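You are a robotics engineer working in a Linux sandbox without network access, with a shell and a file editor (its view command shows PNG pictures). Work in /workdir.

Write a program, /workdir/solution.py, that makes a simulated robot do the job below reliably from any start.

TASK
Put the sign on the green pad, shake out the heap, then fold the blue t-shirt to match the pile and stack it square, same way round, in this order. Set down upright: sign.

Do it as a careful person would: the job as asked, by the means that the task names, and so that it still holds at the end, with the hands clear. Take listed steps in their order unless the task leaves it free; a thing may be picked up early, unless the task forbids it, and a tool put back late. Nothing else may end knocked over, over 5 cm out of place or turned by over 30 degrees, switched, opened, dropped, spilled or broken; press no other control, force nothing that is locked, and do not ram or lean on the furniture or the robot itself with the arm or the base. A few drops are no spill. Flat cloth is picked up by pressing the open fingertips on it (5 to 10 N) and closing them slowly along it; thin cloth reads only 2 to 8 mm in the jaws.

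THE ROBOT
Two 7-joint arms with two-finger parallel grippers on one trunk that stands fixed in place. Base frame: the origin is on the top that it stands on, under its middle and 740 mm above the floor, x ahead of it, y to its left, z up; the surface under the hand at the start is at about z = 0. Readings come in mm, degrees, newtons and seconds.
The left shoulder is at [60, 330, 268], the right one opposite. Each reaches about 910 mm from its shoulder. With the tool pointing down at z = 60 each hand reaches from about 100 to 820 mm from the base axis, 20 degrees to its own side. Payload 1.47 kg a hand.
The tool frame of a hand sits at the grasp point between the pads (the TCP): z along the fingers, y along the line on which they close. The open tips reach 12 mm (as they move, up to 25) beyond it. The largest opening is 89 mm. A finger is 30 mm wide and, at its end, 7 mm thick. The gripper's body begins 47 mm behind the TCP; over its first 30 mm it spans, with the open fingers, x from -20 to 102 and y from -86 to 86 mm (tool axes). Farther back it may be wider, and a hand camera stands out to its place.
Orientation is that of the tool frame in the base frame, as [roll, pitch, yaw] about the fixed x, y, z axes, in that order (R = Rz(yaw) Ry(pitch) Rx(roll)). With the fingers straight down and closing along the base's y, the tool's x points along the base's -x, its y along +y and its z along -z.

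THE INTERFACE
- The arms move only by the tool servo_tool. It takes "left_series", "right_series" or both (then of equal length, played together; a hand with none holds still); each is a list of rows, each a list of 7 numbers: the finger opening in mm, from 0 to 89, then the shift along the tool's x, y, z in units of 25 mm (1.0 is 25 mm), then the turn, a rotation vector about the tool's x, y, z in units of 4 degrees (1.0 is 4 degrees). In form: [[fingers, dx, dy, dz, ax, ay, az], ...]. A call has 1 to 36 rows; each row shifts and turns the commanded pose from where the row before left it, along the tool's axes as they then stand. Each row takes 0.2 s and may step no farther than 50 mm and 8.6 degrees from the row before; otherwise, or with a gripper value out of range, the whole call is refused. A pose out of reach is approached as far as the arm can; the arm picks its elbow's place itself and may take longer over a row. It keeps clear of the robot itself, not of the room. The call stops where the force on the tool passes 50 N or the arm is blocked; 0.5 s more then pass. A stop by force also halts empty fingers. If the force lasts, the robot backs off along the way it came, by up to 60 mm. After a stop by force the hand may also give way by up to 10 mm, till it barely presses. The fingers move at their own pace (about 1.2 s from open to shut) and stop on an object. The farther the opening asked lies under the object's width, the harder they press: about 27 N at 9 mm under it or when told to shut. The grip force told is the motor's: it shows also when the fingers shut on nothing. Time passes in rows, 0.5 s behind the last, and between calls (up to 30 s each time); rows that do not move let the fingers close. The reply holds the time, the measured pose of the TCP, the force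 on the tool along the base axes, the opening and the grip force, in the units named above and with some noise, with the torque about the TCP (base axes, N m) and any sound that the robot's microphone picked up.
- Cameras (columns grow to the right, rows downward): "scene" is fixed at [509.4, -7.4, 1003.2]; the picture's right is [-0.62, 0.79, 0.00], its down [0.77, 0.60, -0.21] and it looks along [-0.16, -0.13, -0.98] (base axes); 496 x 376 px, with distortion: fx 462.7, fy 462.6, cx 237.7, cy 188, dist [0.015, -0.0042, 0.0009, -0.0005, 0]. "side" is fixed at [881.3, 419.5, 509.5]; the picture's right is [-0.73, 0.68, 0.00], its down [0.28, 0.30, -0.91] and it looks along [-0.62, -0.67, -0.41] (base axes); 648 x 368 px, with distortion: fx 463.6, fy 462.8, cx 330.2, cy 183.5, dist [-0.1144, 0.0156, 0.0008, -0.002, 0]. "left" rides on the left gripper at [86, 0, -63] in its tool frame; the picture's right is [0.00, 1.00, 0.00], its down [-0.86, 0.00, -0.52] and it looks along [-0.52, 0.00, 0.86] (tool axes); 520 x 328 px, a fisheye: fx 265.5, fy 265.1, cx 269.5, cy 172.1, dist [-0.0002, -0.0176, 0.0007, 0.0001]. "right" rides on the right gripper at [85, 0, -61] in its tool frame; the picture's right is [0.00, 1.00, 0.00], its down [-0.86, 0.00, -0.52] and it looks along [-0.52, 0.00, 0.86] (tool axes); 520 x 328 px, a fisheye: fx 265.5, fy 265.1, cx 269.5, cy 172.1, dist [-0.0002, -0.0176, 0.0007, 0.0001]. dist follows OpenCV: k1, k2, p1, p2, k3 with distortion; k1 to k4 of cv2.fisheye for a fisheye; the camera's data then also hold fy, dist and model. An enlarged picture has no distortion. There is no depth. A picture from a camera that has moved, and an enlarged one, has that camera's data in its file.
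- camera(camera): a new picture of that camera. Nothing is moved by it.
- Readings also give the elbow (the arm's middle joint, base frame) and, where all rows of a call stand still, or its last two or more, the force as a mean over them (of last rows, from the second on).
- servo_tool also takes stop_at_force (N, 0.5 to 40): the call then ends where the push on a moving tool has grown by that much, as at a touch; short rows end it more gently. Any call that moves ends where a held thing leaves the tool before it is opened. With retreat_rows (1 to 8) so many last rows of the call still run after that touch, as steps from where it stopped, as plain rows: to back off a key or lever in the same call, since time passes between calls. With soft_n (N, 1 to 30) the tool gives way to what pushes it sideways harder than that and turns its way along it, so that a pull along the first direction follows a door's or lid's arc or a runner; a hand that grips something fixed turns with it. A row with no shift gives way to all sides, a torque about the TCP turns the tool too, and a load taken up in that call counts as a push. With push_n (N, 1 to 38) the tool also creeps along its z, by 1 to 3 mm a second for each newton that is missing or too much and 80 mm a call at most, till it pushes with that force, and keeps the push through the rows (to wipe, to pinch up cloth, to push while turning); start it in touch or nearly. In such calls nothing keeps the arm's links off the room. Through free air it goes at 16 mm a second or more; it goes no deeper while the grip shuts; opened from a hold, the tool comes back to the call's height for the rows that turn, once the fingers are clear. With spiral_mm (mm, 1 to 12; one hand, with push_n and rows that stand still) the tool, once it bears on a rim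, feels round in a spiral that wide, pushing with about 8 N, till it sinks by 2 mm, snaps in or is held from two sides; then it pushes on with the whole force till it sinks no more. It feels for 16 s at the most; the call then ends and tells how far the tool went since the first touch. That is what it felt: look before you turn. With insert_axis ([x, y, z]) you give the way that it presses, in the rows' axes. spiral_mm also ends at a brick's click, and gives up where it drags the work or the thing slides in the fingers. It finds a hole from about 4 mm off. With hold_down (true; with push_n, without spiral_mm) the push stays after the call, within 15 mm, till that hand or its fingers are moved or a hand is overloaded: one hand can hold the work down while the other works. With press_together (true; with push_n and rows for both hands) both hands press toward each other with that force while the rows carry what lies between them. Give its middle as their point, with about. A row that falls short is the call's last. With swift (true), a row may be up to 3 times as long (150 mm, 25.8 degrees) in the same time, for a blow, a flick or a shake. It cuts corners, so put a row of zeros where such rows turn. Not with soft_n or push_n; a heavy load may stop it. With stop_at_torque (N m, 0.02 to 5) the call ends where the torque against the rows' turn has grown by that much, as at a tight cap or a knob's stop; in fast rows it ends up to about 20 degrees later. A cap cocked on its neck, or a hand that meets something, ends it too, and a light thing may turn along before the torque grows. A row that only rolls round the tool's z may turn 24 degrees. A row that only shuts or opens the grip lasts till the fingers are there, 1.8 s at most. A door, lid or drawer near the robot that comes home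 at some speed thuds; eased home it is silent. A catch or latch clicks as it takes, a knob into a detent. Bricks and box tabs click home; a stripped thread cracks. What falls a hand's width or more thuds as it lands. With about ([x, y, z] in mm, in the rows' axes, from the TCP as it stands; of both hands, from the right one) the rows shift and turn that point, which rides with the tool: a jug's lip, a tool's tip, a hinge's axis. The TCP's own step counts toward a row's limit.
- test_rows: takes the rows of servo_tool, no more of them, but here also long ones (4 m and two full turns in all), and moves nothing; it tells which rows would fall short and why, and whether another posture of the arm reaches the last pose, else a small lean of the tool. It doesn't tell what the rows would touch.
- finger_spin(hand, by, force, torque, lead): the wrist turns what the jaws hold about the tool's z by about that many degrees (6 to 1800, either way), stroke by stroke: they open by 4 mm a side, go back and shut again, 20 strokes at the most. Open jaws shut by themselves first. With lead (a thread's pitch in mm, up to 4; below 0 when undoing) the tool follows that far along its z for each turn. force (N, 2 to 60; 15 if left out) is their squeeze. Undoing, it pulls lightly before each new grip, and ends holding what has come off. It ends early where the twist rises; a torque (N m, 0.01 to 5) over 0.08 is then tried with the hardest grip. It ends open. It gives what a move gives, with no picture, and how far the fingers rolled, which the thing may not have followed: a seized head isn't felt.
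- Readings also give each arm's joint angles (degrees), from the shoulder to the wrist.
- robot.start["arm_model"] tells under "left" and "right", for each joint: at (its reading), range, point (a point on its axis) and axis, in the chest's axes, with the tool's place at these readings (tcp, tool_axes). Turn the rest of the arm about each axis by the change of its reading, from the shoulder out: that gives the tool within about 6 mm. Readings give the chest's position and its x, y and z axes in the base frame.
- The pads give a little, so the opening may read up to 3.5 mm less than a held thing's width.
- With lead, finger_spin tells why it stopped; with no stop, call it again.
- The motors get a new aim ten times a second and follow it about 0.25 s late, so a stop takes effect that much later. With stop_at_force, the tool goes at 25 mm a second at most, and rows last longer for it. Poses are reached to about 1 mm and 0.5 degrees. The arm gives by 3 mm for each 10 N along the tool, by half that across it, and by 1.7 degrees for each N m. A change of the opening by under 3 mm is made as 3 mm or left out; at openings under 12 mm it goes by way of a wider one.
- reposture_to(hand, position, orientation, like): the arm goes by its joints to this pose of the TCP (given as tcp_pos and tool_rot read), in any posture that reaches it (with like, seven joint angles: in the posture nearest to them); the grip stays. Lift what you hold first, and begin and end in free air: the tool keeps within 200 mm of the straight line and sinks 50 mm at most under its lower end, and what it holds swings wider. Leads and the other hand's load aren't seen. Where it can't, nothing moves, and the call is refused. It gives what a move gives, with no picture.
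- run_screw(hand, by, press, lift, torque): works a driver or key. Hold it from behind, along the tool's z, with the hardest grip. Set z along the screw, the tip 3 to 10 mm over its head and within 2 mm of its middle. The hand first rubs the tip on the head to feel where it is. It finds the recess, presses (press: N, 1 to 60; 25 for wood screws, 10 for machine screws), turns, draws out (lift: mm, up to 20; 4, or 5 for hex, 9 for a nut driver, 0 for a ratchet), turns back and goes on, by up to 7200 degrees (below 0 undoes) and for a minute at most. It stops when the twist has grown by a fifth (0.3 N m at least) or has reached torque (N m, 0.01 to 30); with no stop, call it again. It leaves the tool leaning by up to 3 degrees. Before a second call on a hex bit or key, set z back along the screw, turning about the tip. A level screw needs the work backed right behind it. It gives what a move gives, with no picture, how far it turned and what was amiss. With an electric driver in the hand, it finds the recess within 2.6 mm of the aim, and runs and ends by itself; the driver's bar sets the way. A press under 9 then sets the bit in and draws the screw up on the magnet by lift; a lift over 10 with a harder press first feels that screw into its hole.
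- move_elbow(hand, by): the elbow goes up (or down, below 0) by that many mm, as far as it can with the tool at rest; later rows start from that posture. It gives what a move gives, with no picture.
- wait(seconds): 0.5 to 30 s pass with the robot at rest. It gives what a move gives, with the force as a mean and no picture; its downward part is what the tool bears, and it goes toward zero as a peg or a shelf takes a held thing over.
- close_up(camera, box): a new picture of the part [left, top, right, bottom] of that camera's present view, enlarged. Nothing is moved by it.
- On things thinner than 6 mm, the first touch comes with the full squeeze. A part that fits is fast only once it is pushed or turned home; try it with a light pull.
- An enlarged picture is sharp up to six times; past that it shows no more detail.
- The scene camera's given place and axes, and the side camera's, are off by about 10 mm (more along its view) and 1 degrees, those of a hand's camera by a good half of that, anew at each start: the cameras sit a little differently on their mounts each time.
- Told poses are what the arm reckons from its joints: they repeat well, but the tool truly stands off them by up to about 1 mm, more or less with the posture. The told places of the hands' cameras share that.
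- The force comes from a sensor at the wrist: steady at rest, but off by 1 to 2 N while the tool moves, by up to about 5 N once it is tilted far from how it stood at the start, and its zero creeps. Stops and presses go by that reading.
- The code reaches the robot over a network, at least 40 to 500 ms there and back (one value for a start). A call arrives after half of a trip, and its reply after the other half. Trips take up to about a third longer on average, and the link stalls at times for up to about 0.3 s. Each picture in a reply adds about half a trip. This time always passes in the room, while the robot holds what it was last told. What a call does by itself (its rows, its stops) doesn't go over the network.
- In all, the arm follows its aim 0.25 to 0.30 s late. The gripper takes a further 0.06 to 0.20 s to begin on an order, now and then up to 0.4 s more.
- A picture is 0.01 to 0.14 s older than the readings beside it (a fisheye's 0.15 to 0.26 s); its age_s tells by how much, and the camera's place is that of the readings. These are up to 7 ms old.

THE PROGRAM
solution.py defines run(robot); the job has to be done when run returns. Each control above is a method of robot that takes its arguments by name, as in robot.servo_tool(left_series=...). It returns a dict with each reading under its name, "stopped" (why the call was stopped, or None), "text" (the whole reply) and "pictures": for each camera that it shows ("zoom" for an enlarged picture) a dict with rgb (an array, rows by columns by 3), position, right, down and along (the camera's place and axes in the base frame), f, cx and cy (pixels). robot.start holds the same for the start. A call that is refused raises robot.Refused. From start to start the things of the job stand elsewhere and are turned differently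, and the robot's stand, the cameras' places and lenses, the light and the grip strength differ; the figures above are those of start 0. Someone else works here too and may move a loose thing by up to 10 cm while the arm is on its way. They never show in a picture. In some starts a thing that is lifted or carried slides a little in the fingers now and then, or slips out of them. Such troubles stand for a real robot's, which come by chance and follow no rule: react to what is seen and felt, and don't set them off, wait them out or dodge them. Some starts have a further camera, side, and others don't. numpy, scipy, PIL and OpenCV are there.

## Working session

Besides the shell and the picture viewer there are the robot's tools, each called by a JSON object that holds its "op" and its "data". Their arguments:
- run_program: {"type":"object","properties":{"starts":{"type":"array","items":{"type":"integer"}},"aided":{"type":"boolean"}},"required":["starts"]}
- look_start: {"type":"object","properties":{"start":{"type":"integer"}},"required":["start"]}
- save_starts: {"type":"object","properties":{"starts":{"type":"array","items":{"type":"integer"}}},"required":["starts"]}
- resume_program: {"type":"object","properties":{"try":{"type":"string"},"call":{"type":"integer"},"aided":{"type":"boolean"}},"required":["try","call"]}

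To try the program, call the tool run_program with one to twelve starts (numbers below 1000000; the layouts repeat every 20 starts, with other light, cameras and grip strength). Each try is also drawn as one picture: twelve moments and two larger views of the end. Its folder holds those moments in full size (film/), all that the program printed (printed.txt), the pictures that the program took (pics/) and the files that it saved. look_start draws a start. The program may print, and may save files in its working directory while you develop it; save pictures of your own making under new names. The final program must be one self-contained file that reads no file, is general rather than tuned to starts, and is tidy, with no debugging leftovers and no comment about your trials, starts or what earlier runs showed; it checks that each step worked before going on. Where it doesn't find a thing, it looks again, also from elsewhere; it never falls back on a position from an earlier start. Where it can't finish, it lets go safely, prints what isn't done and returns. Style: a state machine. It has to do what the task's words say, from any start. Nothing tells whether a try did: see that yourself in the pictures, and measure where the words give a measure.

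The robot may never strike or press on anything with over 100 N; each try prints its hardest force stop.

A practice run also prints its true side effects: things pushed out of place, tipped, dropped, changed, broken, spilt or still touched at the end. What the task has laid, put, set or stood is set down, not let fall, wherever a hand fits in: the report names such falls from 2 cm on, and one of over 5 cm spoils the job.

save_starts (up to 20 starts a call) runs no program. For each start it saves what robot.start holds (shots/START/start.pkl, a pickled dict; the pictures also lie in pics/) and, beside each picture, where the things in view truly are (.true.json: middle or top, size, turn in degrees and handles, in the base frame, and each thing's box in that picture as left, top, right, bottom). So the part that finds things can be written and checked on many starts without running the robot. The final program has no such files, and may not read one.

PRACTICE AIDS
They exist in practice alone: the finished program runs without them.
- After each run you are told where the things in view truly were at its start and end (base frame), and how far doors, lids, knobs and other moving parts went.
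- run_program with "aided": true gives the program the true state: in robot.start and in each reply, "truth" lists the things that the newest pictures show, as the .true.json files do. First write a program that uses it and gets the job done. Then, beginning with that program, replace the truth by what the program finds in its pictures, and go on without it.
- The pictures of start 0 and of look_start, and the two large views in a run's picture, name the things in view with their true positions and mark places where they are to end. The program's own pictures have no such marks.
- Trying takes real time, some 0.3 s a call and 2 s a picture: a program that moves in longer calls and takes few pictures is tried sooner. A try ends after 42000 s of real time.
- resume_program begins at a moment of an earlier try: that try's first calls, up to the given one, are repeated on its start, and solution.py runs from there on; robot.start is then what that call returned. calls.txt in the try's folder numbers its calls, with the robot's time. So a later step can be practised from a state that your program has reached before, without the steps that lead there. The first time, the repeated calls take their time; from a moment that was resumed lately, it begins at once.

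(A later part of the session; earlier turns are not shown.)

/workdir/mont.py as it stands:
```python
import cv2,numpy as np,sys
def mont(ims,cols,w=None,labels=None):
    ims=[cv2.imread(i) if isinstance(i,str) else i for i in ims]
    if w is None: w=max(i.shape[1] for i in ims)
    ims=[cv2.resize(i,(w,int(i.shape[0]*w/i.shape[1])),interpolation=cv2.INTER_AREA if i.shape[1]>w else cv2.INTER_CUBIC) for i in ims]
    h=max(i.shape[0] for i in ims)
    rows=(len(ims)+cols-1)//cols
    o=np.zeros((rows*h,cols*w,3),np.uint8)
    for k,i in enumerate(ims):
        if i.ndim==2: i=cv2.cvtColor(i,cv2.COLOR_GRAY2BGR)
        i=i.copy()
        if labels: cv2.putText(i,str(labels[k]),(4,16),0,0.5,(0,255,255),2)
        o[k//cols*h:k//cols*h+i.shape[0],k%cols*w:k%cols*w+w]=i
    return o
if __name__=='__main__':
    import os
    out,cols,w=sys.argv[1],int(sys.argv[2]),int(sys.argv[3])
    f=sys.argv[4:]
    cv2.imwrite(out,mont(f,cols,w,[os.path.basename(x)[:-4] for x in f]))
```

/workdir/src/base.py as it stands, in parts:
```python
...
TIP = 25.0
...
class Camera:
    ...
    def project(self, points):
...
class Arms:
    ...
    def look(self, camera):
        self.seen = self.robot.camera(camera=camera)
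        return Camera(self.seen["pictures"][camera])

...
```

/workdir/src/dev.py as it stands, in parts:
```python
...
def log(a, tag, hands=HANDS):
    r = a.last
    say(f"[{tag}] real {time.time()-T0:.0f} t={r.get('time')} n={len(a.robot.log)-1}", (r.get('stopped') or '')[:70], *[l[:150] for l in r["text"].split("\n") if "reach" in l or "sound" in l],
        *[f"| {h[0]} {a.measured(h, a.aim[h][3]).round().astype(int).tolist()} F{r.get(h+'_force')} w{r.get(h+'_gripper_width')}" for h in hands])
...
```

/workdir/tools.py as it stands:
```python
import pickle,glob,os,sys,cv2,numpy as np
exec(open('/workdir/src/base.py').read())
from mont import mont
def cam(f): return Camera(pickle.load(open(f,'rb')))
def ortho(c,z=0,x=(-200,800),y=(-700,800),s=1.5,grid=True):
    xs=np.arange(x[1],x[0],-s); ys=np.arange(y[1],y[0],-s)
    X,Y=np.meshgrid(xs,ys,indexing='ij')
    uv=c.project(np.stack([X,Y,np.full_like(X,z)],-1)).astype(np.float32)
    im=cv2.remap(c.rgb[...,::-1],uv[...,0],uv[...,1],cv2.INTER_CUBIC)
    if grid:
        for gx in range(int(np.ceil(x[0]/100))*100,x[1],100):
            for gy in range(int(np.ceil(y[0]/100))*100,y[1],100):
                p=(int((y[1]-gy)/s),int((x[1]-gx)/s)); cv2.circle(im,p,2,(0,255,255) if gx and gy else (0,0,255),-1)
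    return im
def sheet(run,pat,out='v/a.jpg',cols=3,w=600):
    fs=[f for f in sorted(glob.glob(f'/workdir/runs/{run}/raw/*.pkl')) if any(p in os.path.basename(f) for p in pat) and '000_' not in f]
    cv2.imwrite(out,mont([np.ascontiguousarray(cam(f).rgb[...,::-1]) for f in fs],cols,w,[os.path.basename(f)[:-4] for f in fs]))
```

View /workdir/v/a.jpg

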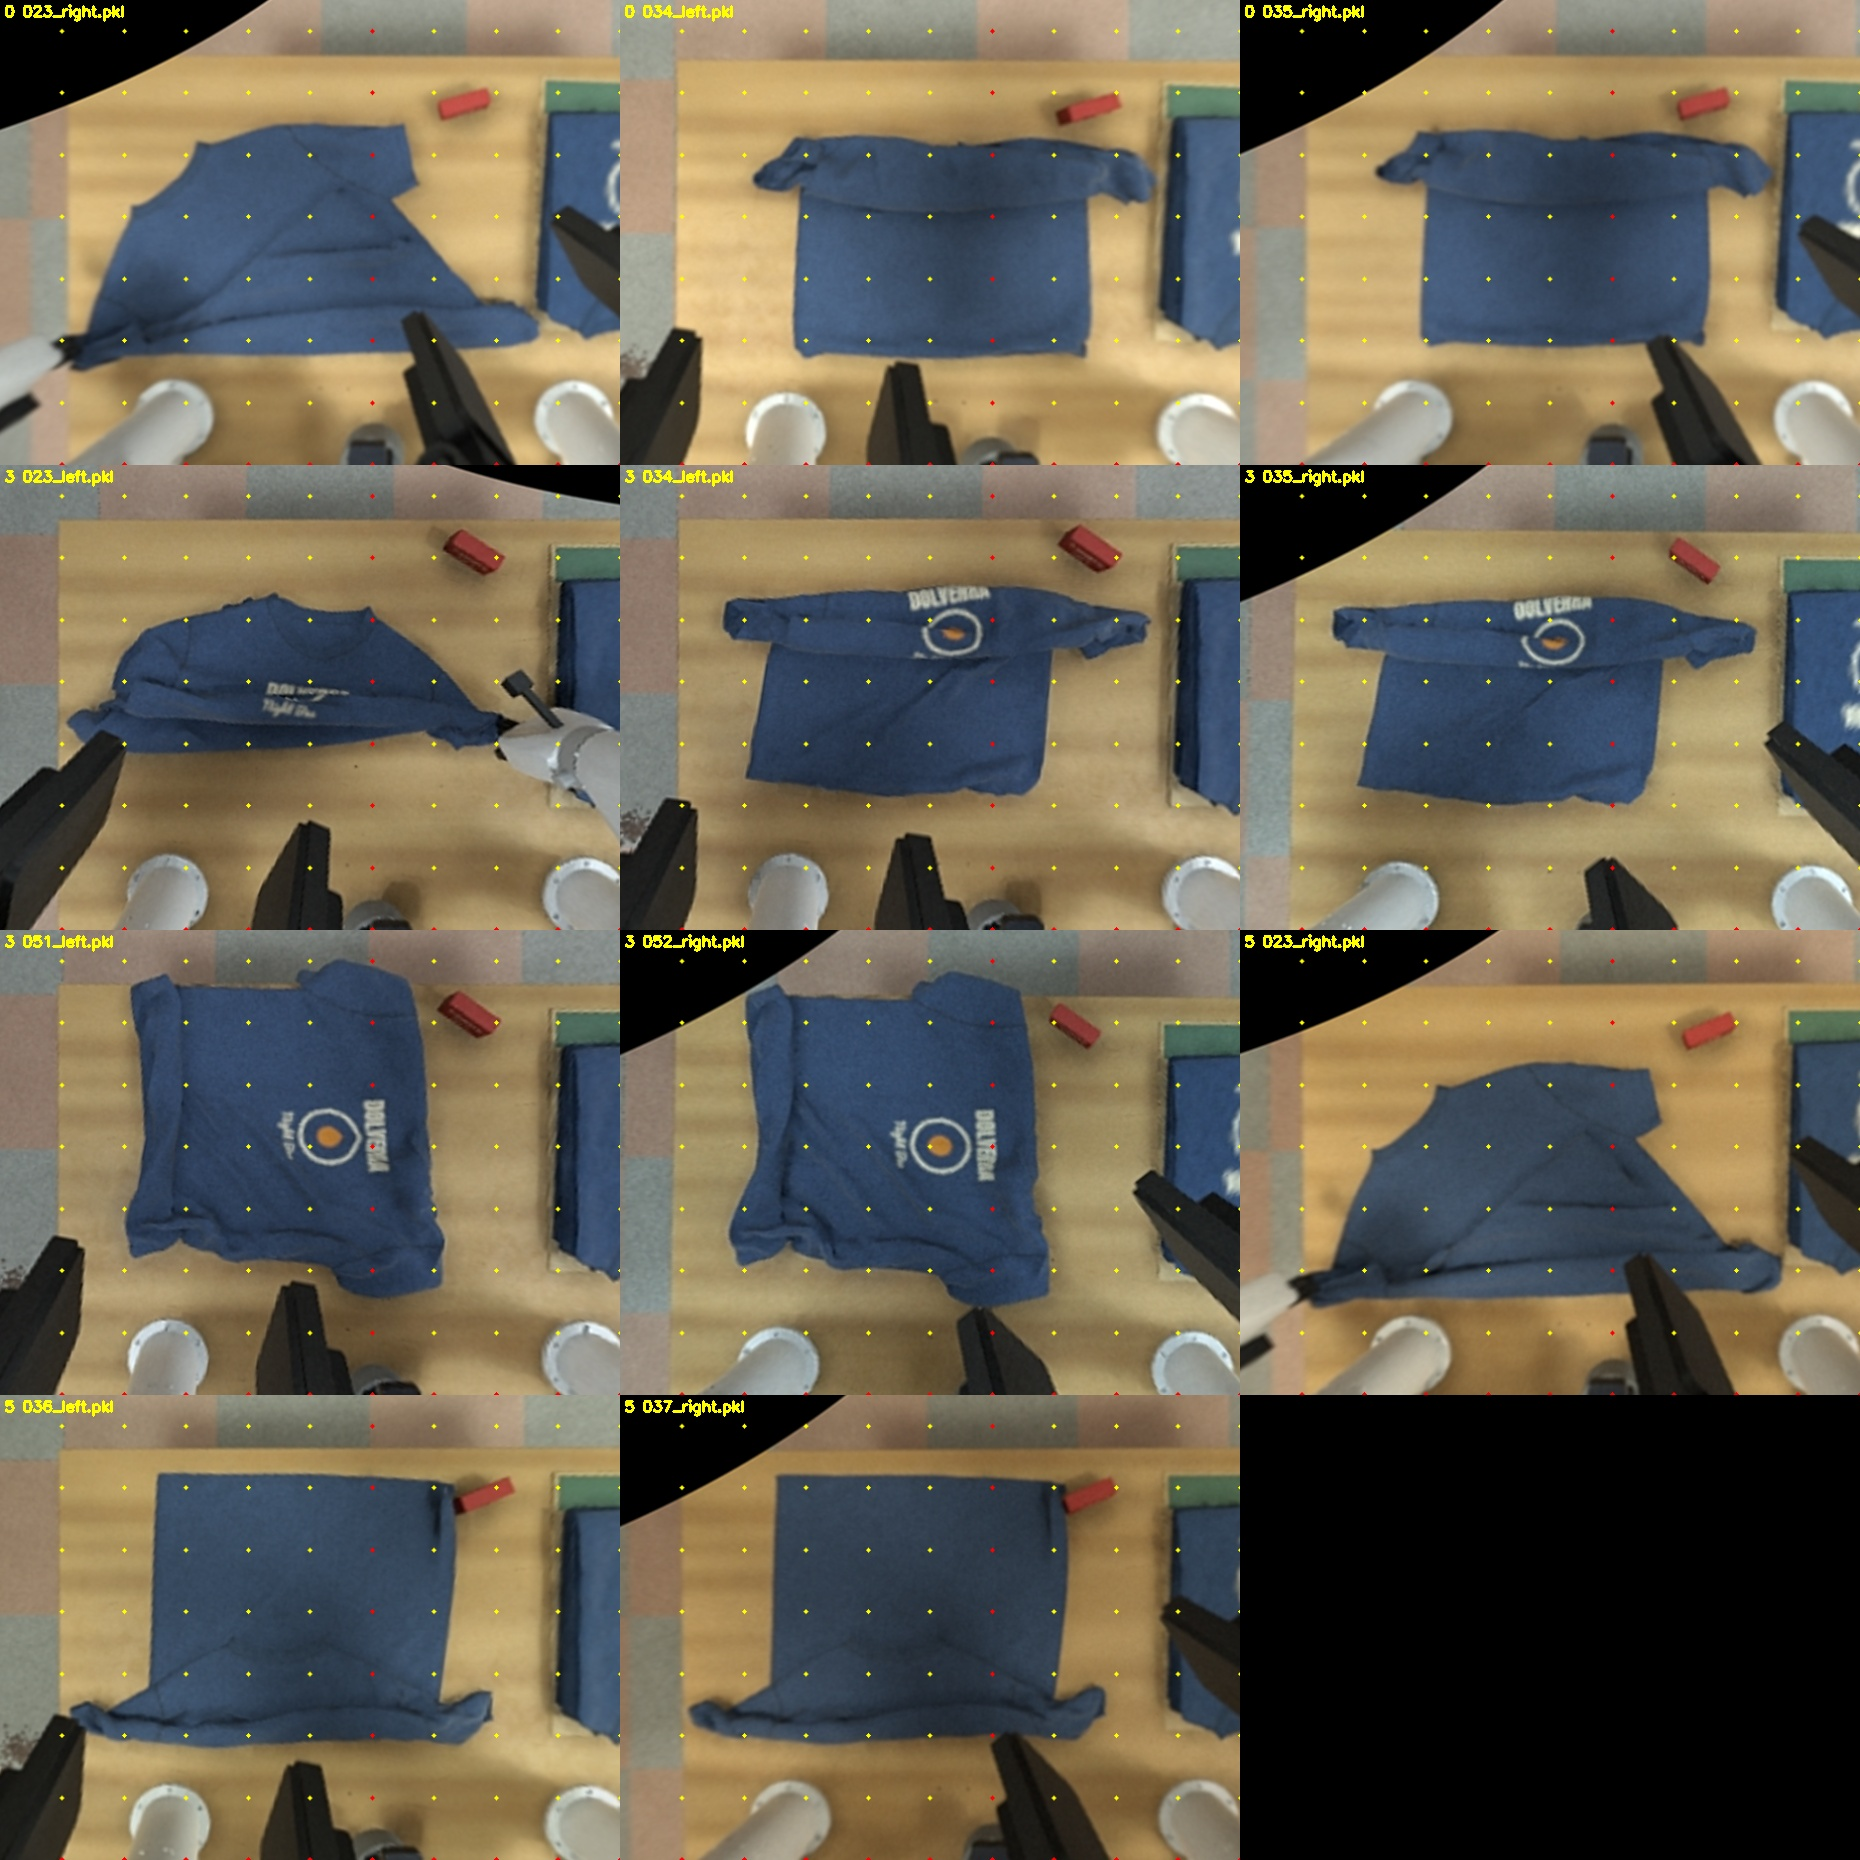

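```bash
cd /workdir
for s in 1 2; do grep -E "diagonal|diag laid|sleeves|stretched" runs/006_start$s/log.txt | sed -E 's/\.0([],])/\1/g; s/real [0-9]+ //; s/, /,/g; s/stopped in row/STOP/' | cut -c1-230; done
python3 - <<'E'
from tools import *
import json
def patch(c,p,r=1):
    u,v=c.project(np.array(p,float)).round().astype(int)
    if not(3<u<c.rgb.shape[1]-3 and 3<v<c.rgb.shape[0]-3): return None
    return np.median(c.rgb[v-r:v+r+1,u-r:u+r+1].reshape(-1,3),0)
rows={}
for s in range(20):
    S=pickle.load(open(f'shots/{s}/start.pkl','rb'))
    for n in ('left','right','scene'):
        c=Camera(S['pictures'][n]); T=json.load(open(f'shots/{s}/pics/000_{n}.true.json'))['things']
        P=[patch(c,(x,y,0)) for x in (300,400,500,600) for y in (-220,-110,220,300)]
        wood=np.median([p for p in P if p is not None and p[0]>p[2]*1.4],0)
        d={'wood':wood,'floor':patch(c,(900,0,-740)),'floor2':patch(c,(900,-300,-740))}
        for t in T:
            if t['name']=='sign': d['sign']=patch(c,t['centre'][:2]+[35],0)
            if t['name']=='green pad': d['pad']=patch(c,np.array(t['top'])+[10,20,0],0)
            if t['name'].startswith('blue'): d['heap']=patch(c,t['centre'][:2]+[90])
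            if t['name'].startswith('folded') and t['centre'][2]>30: d['pile']=patch(c,np.array(t['centre'])+[60,110,10]); d['dot']=patch(c,np.array(t['centre'])+[62,0,10],0)
        if n!='scene': d['finger']=np.median(c.rgb[275:285,150:160].reshape(-1,3),0)
        for k,v in d.items():
            if v is not None:
                l=np.log(v+4.); lw=np.log(wood+4.)
                if k!='wood': l=l-lw
                rows.setdefault((k,n=='scene'),[]).append([l[2]-l[0],l[1]-l[0],l.mean()])
for k,v in sorted(rows.items()):
    print(k,len(v),np.percentile(v,[5,50,95],axis=0).T.round(2).tolist())
E
```

```text
[diagonal] t=35.9 n=14  | l [481,431,682,15,39,9] F[3.1,-23,1.2] w4.8 | r [481,-214,678,16,36,11] F[-1.9,20.3,-0.8] w11.2
[diag laid] t=40.5 n=17 STOP 11 (right hand): the held thing left the tool; the comm | l [367,479,124,26,0,1] F[0.1,0,0.2] w2.8 | r [376,-251,125,19,0,-1] F[0.5,-0.1,0.7] w0.0
[sleeves] t=59.6 n=26  | l [480,449,759,16,52,15] F[2.2,-2.1,0.5] w2.8 | r [481,-224,759,14,52,13] F[0.2,-0.3,0.1] w6.9
[stretched] t=62.6 n=27 STOP 11 (left hand): the force on the tool changed by as muc | l [480,486,760,16,52,15] F[2.2,-4.3,0.9] w3.2 | r [480,-262,760,13,53,12] F[-0.5,1.4,0.5] w6.9
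[diagonal] t=31.7 n=14  | l [483,430,681,13,39,9] F[-1.1,-24.1,-0.1] w4.4 | r [477,-207,679,17,36,11] F[0.2,22.3,-1] w5.6
[diag laid] t=34.5 n=17 STOP 6 (right hand): the held thing left the tool; the comma | l [545,471,348,16,0,0] F[0.1,0,-1.7] w4.1 | r [551,-249,352,10,0,0] F[0.4,-0.1,-0.1] w0.0
('dot', False) 37 [[-0.73, -0.47, 0.76], [-0.22, -0.18, 0.26], [-0.39, -0.04, 0.09]]
('dot', True) 19 [[-0.77, 0.35, 0.92], [-0.24, 0.02, 0.31], [-0.53, -0.16, 0.5]]
('finger', False) 40 [[0.09, 0.22, 0.45], [-0.02, 0.06, 0.15], [-1.89, -1.67, -1.37]]
('floor', False) 40 [[-0.09, -0.0, 1.17], [-0.05, -0.0, 0.45], [-0.66, -0.2, 0.0]]
('floor', True) 12 [[0.2, 0.45, 0.5], [0.05, 0.16, 0.18], [-0.51, -0.39, -0.21]]
('floor2', False) 40 [[-0.06, 0.04, 1.26], [-0.04, 0.02, 0.5], [-0.85, -0.35, -0.02]]
('floor2', True) 13 [[0.08, 0.19, 0.22], [-0.04, -0.02, 0.0], [-0.44, -0.34, -0.2]]
('heap', False) 35 [[1.01, 1.1, 1.17], [0.38, 0.43, 0.46], [-1.31, -0.93, -0.57]]
('heap', True) 20 [[1.0, 1.06, 1.12], [0.38, 0.41, 0.44], [-0.99, -0.76, -0.64]]
('pad', False) 40 [[0.61, 0.71, 0.75], [0.42, 0.47, 0.51], [-0.4, -0.28, -0.18]]
('pad', True) 20 [[0.15, 0.66, 0.73], [0.05, 0.46, 0.5], [-0.49, -0.32, 0.14]]
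('pile', False) 38 [[1.02, 1.19, 1.28], [0.38, 0.47, 0.53], [-0.55, -0.41, -0.25]]
('pile', True) 19 [[0.62, 1.2, 1.24], [0.26, 0.49, 0.51], [-0.81, -0.53, -0.3]]
('sign', False) 40 [[-0.48, -0.39, -0.23], [-0.78, -0.69, -0.41], [-0.88, -0.54, -0.32]]
('sign', True) 20 [[-0.5, -0.38, -0.03], [-0.76, -0.59, -0.03], [-0.76, -0.46, -0.32]]
('wood', False) 40 [[-0.71, -0.62, -0.49], [-0.25, -0.19, -0.13], [4.71, 4.85, 5.04]]
('wood', True) 20 [[-0.72, -0.57, -0.51], [-0.26, -0.18, -0.14], [4.72, 4.87, 5.03]]
```

```bash
cd /workdir; ls; cat src/base.py
```

```text
e1.py
e2.py
e3.py
e4.py
load.txt
mk.sh
mock.py
mont.py
pics
runs
shots
solution.py
src
start0
tools.py
v
wall.txt
import math
import time

import cv2
import numpy as np
from scipy import ndimage, optimize
from scipy.spatial.transform import Rotation, Slerp

HANDS = ("left", "right")
DOWN = np.diag([-1.0, 1.0, -1.0])
OPEN = 89.0
TIP = 25.0
WRIST = (272.0, 76.0)
SHOULDER = {"left": np.array([60.0, 330.0, 268.0]), "right": np.array([60.0, -330.0, 268.0])}
SIDE = {"left": 1.0, "right": -1.0}
OTHER = {"left": "right", "right": "left"}


def vec(*a):
    return np.array(a, float)


def unit(v):
    v = np.asarray(v, float)
    return v / max(np.linalg.norm(v), 1e-9)


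def heading(v):
    return math.degrees(math.atan2(v[1], v[0]))


def toward(degrees):
    return vec(math.cos(math.radians(degrees)), math.sin(math.radians(degrees)))


def wrap(degrees, period=360.0):
    return (degrees + period / 2) % period - period / 2


def pose(xy, z, twist, lean=(0.0, 0.0)):
    """TCP place, heading of the camera side of the hand, and lean of the fingertips from plumb."""
    return vec(xy[0], xy[1], z, twist, lean[0], lean[1])


def tool_axes(p):
    swing = Rotation.from_rotvec([p[5], -p[4], 0], degrees=True)
    return (swing * Rotation.from_euler("z", p[3] - 180, degrees=True)).as_matrix() @ DOWN


def radial(hand, xy):
    return heading(np.asarray(xy[:2]) - SHOULDER[hand][:2])


class Camera:
    def __init__(self, pic):
        self.rgb = np.asarray(pic["rgb"])
        self.pos = np.array(pic["position"], float)
        self.axes = np.array([pic["right"], pic["down"], pic["along"]], float)
        self.f = vec(pic["f"], pic.get("fy", pic["f"]))
        self.c = vec(pic["cx"], pic["cy"])
        self.dist = np.array(pic.get("dist", np.zeros(5)), float)
        self.fisheye = pic.get("model") == "fisheye"

    def _bend(self, x, y):
        k1, k2, p1, p2, k3 = self.dist
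        r2 = np.minimum(x * x + y * y, 1.6)
        g = 1 + r2 * (k1 + r2 * (k2 + r2 * k3))
        return (x * g + 2 * p1 * x * y + p2 * (r2 + 2 * x * x),
                y * g + p1 * (r2 + 2 * y * y) + 2 * p2 * x * y)

    def _fish(self, t):
        k, t2 = self.dist, t * t
        return 1 + t2 * (k[0] + t2 * (k[1] + t2 * (k[2] + t2 * k[3])))

    def project(self, points):
        q = (np.asarray(points, float) - self.pos) @ self.axes.T
        if self.fisheye:
            r = np.hypot(q[..., 0], q[..., 1]) + 1e-9
            t = np.minimum(np.arctan2(r, q[..., 2]), 1.6)
            s = t * self._fish(t) / r
            x, y = q[..., 0] * s, q[..., 1] * s
        else:
            z = np.maximum(q[..., 2], 1e-3)
            x, y = self._bend(q[..., 0] / z, q[..., 1] / z)
        return np.stack([x, y], -1) * self.f + self.c

    def rays(self, pixels):
        p = (np.asarray(pixels, float) - self.c) / self.f
        u, v = p[..., 0], p[..., 1]
        if self.fisheye:
            r = np.hypot(u, v) + 1e-9
            t = r.copy()
            for _ in range(8):
                t = r / self._fish(t)
            d = np.stack([u / r * np.sin(t), v / r * np.sin(t), np.cos(t)], -1)
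        else:
            x, y = u.copy(), v.copy()
            for _ in range(10):
                bx, by = self._bend(x, y)
                x, y = x + u - bx, y + v - by
            d = np.stack([x, y, np.ones_like(x)], -1)
            d /= np.linalg.norm(d, axis=-1, keepdims=True)
        return d @ self.axes

    def on_level(self, pixels, z):
        d = self.rays(pixels)
        return self.pos + d * ((z - self.pos[2]) / np.minimum(d[..., 2], -1e-3))[..., None]


def wrist_reach(hand, xy, z, lean):
    r, t = np.linalg.norm(np.asarray(xy[:2]) - SHOULDER[hand][:2]), math.radians(lean)
    return math.hypot(r - WRIST[0] * math.sin(t) - WRIST[1] * math.cos(t),
                      z + WRIST[0] * math.cos(t) - WRIST[1] * math.sin(t) - SHOULDER[hand][2])


def reach(hand, xy, z, twist=None, lean=0.0, limit=615.0):
    """A pose that leans away from the shoulder no more than the arm's length asks for."""
    out = radial(hand, xy)
    leans = np.arange(lean, 121.0, 2.0)
    lean = leans[np.argmin([max(wrist_reach(hand, xy, z, a), limit) for a in leans])]
    return pose(xy, z, out if twist is None else twist, toward(out) * lean)


class Arms:
    def __init__(self, robot):
        self.robot = robot
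        self.last = robot.start
        self.grip = {h: OPEN if robot.start[h + "_gripper_width"] > 25 else 0.0 for h in HANDS}
        self.aim = {}
        for h in HANDS:
            twist = radial(h, robot.start[h + "_tcp_pos"]) + SIDE[h] * robot.start[h + "_joint angles"][6]
            self.aim[h] = self.measured(h, twist)
        self.calls = 0

    def measured(self, hand, twist):
        r = Rotation.from_euler("xyz", self.last[hand + "_tool_rot"], degrees=True).as_matrix()
        lean = unit(r[:2, 2]) * math.degrees(math.acos(np.clip(-r[2, 2], -1, 1)))
        x = Rotation.from_rotvec([-lean[1], lean[0], 0], degrees=True).apply(r[:, 0])
        tip = np.array(self.last[hand + "_tcp_pos"]) + TIP * r[:, 2]
        return pose(tip, tip[2], twist + wrap(heading(x) - twist), lean)

    def pose(self, hand):
        return self.aim[hand].copy()

    def look(self, camera):
        self.seen = self.robot.camera(camera=camera)
        return Camera(self.seen["pictures"][camera])

    def rows(self, hand, track):
        out, r = [], tool_axes(self.aim[hand])
        p = self.aim[hand][:3] - TIP * r[:, 2]
        for row in track:
            s = tool_axes(row)
            q = row[:3] - TIP * s[:, 2]
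            out.append([float(row[6]), *(r.T @ (q - p) / 25).tolist(),
                        *(Rotation.from_matrix(r.T @ s).as_rotvec(degrees=True) / 4).tolist()])
            p, r = q, s
        return out

    def play(self, tracks, **options):
        for k in range(0, len(next(iter(tracks.values()))), 36):
            part = {h: t[k:k + 36] for h, t in tracks.items()}
            self.last = self.robot.servo_tool(**{h + "_series": self.rows(h, t) for h, t in part.items()}, **options)
            self.calls += 1
            for h, t in part.items():
                real = self.measured(h, t[-1][3])
                exact = not self.last["stopped"] and "push_n" not in options and "out of reach" not in self.last["text"] \
                    and np.linalg.norm(real[:3] - t[-1][:3]) < 6 and np.abs(real[3:] - t[-1][3:6]).max() < 2
                self.aim[h], self.grip[h] = t[-1][:6] if exact else real, t[-1][6]
            if self.last["stopped"]:
                break
        return self.last

    def tracks(self, legs, step=45.0):
        """Rows through legs; a leg is {hand: pose, "grip": {hand: opening}, "step": mm a row, "rows": least}."""
        hands = [h for h in HANDS if any(h in leg or h in leg.get("grip", ()) for leg in legs)]
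        now = {h: np.append(self.aim[h], self.grip[h]) for h in hands}
        out = {h: [] for h in hands}
        for leg in legs:
            goal = {h: np.append(leg.get(h, now[h][:6]), leg.get("grip", {}).get(h, now[h][6])) for h in hands}
            pace, n = leg.get("step", step), leg.get("rows", 1)
            for h in hands:
                way = [tool_axes(now[h] + (goal[h] - now[h]) * k / 8) for k in range(9)]
                spin = 8 * max(Rotation.from_matrix(r.T @ s).magnitude() for r, s in zip(way, way[1:]))
                n = max(n, math.ceil(np.linalg.norm(goal[h][:3] - now[h][:3]) / pace),
                        math.ceil(math.degrees(spin) / np.clip(pace / 4, 8.0, 23.0) if pace > 45 else math.degrees(spin) / 8.0))
            for h in hands:
                out[h] += [np.append((now[h] + (goal[h] - now[h]) * k / n)[:6], goal[h][6]) for k in range(1, n + 1)]
            now = goal
        return out

    def go(self, *legs, step=45.0, **options):
        if max(leg.get("step", step) for leg in legs) > 45:
            options["swift"] = True
        return self.play(self.tracks(legs, step), **options)
```

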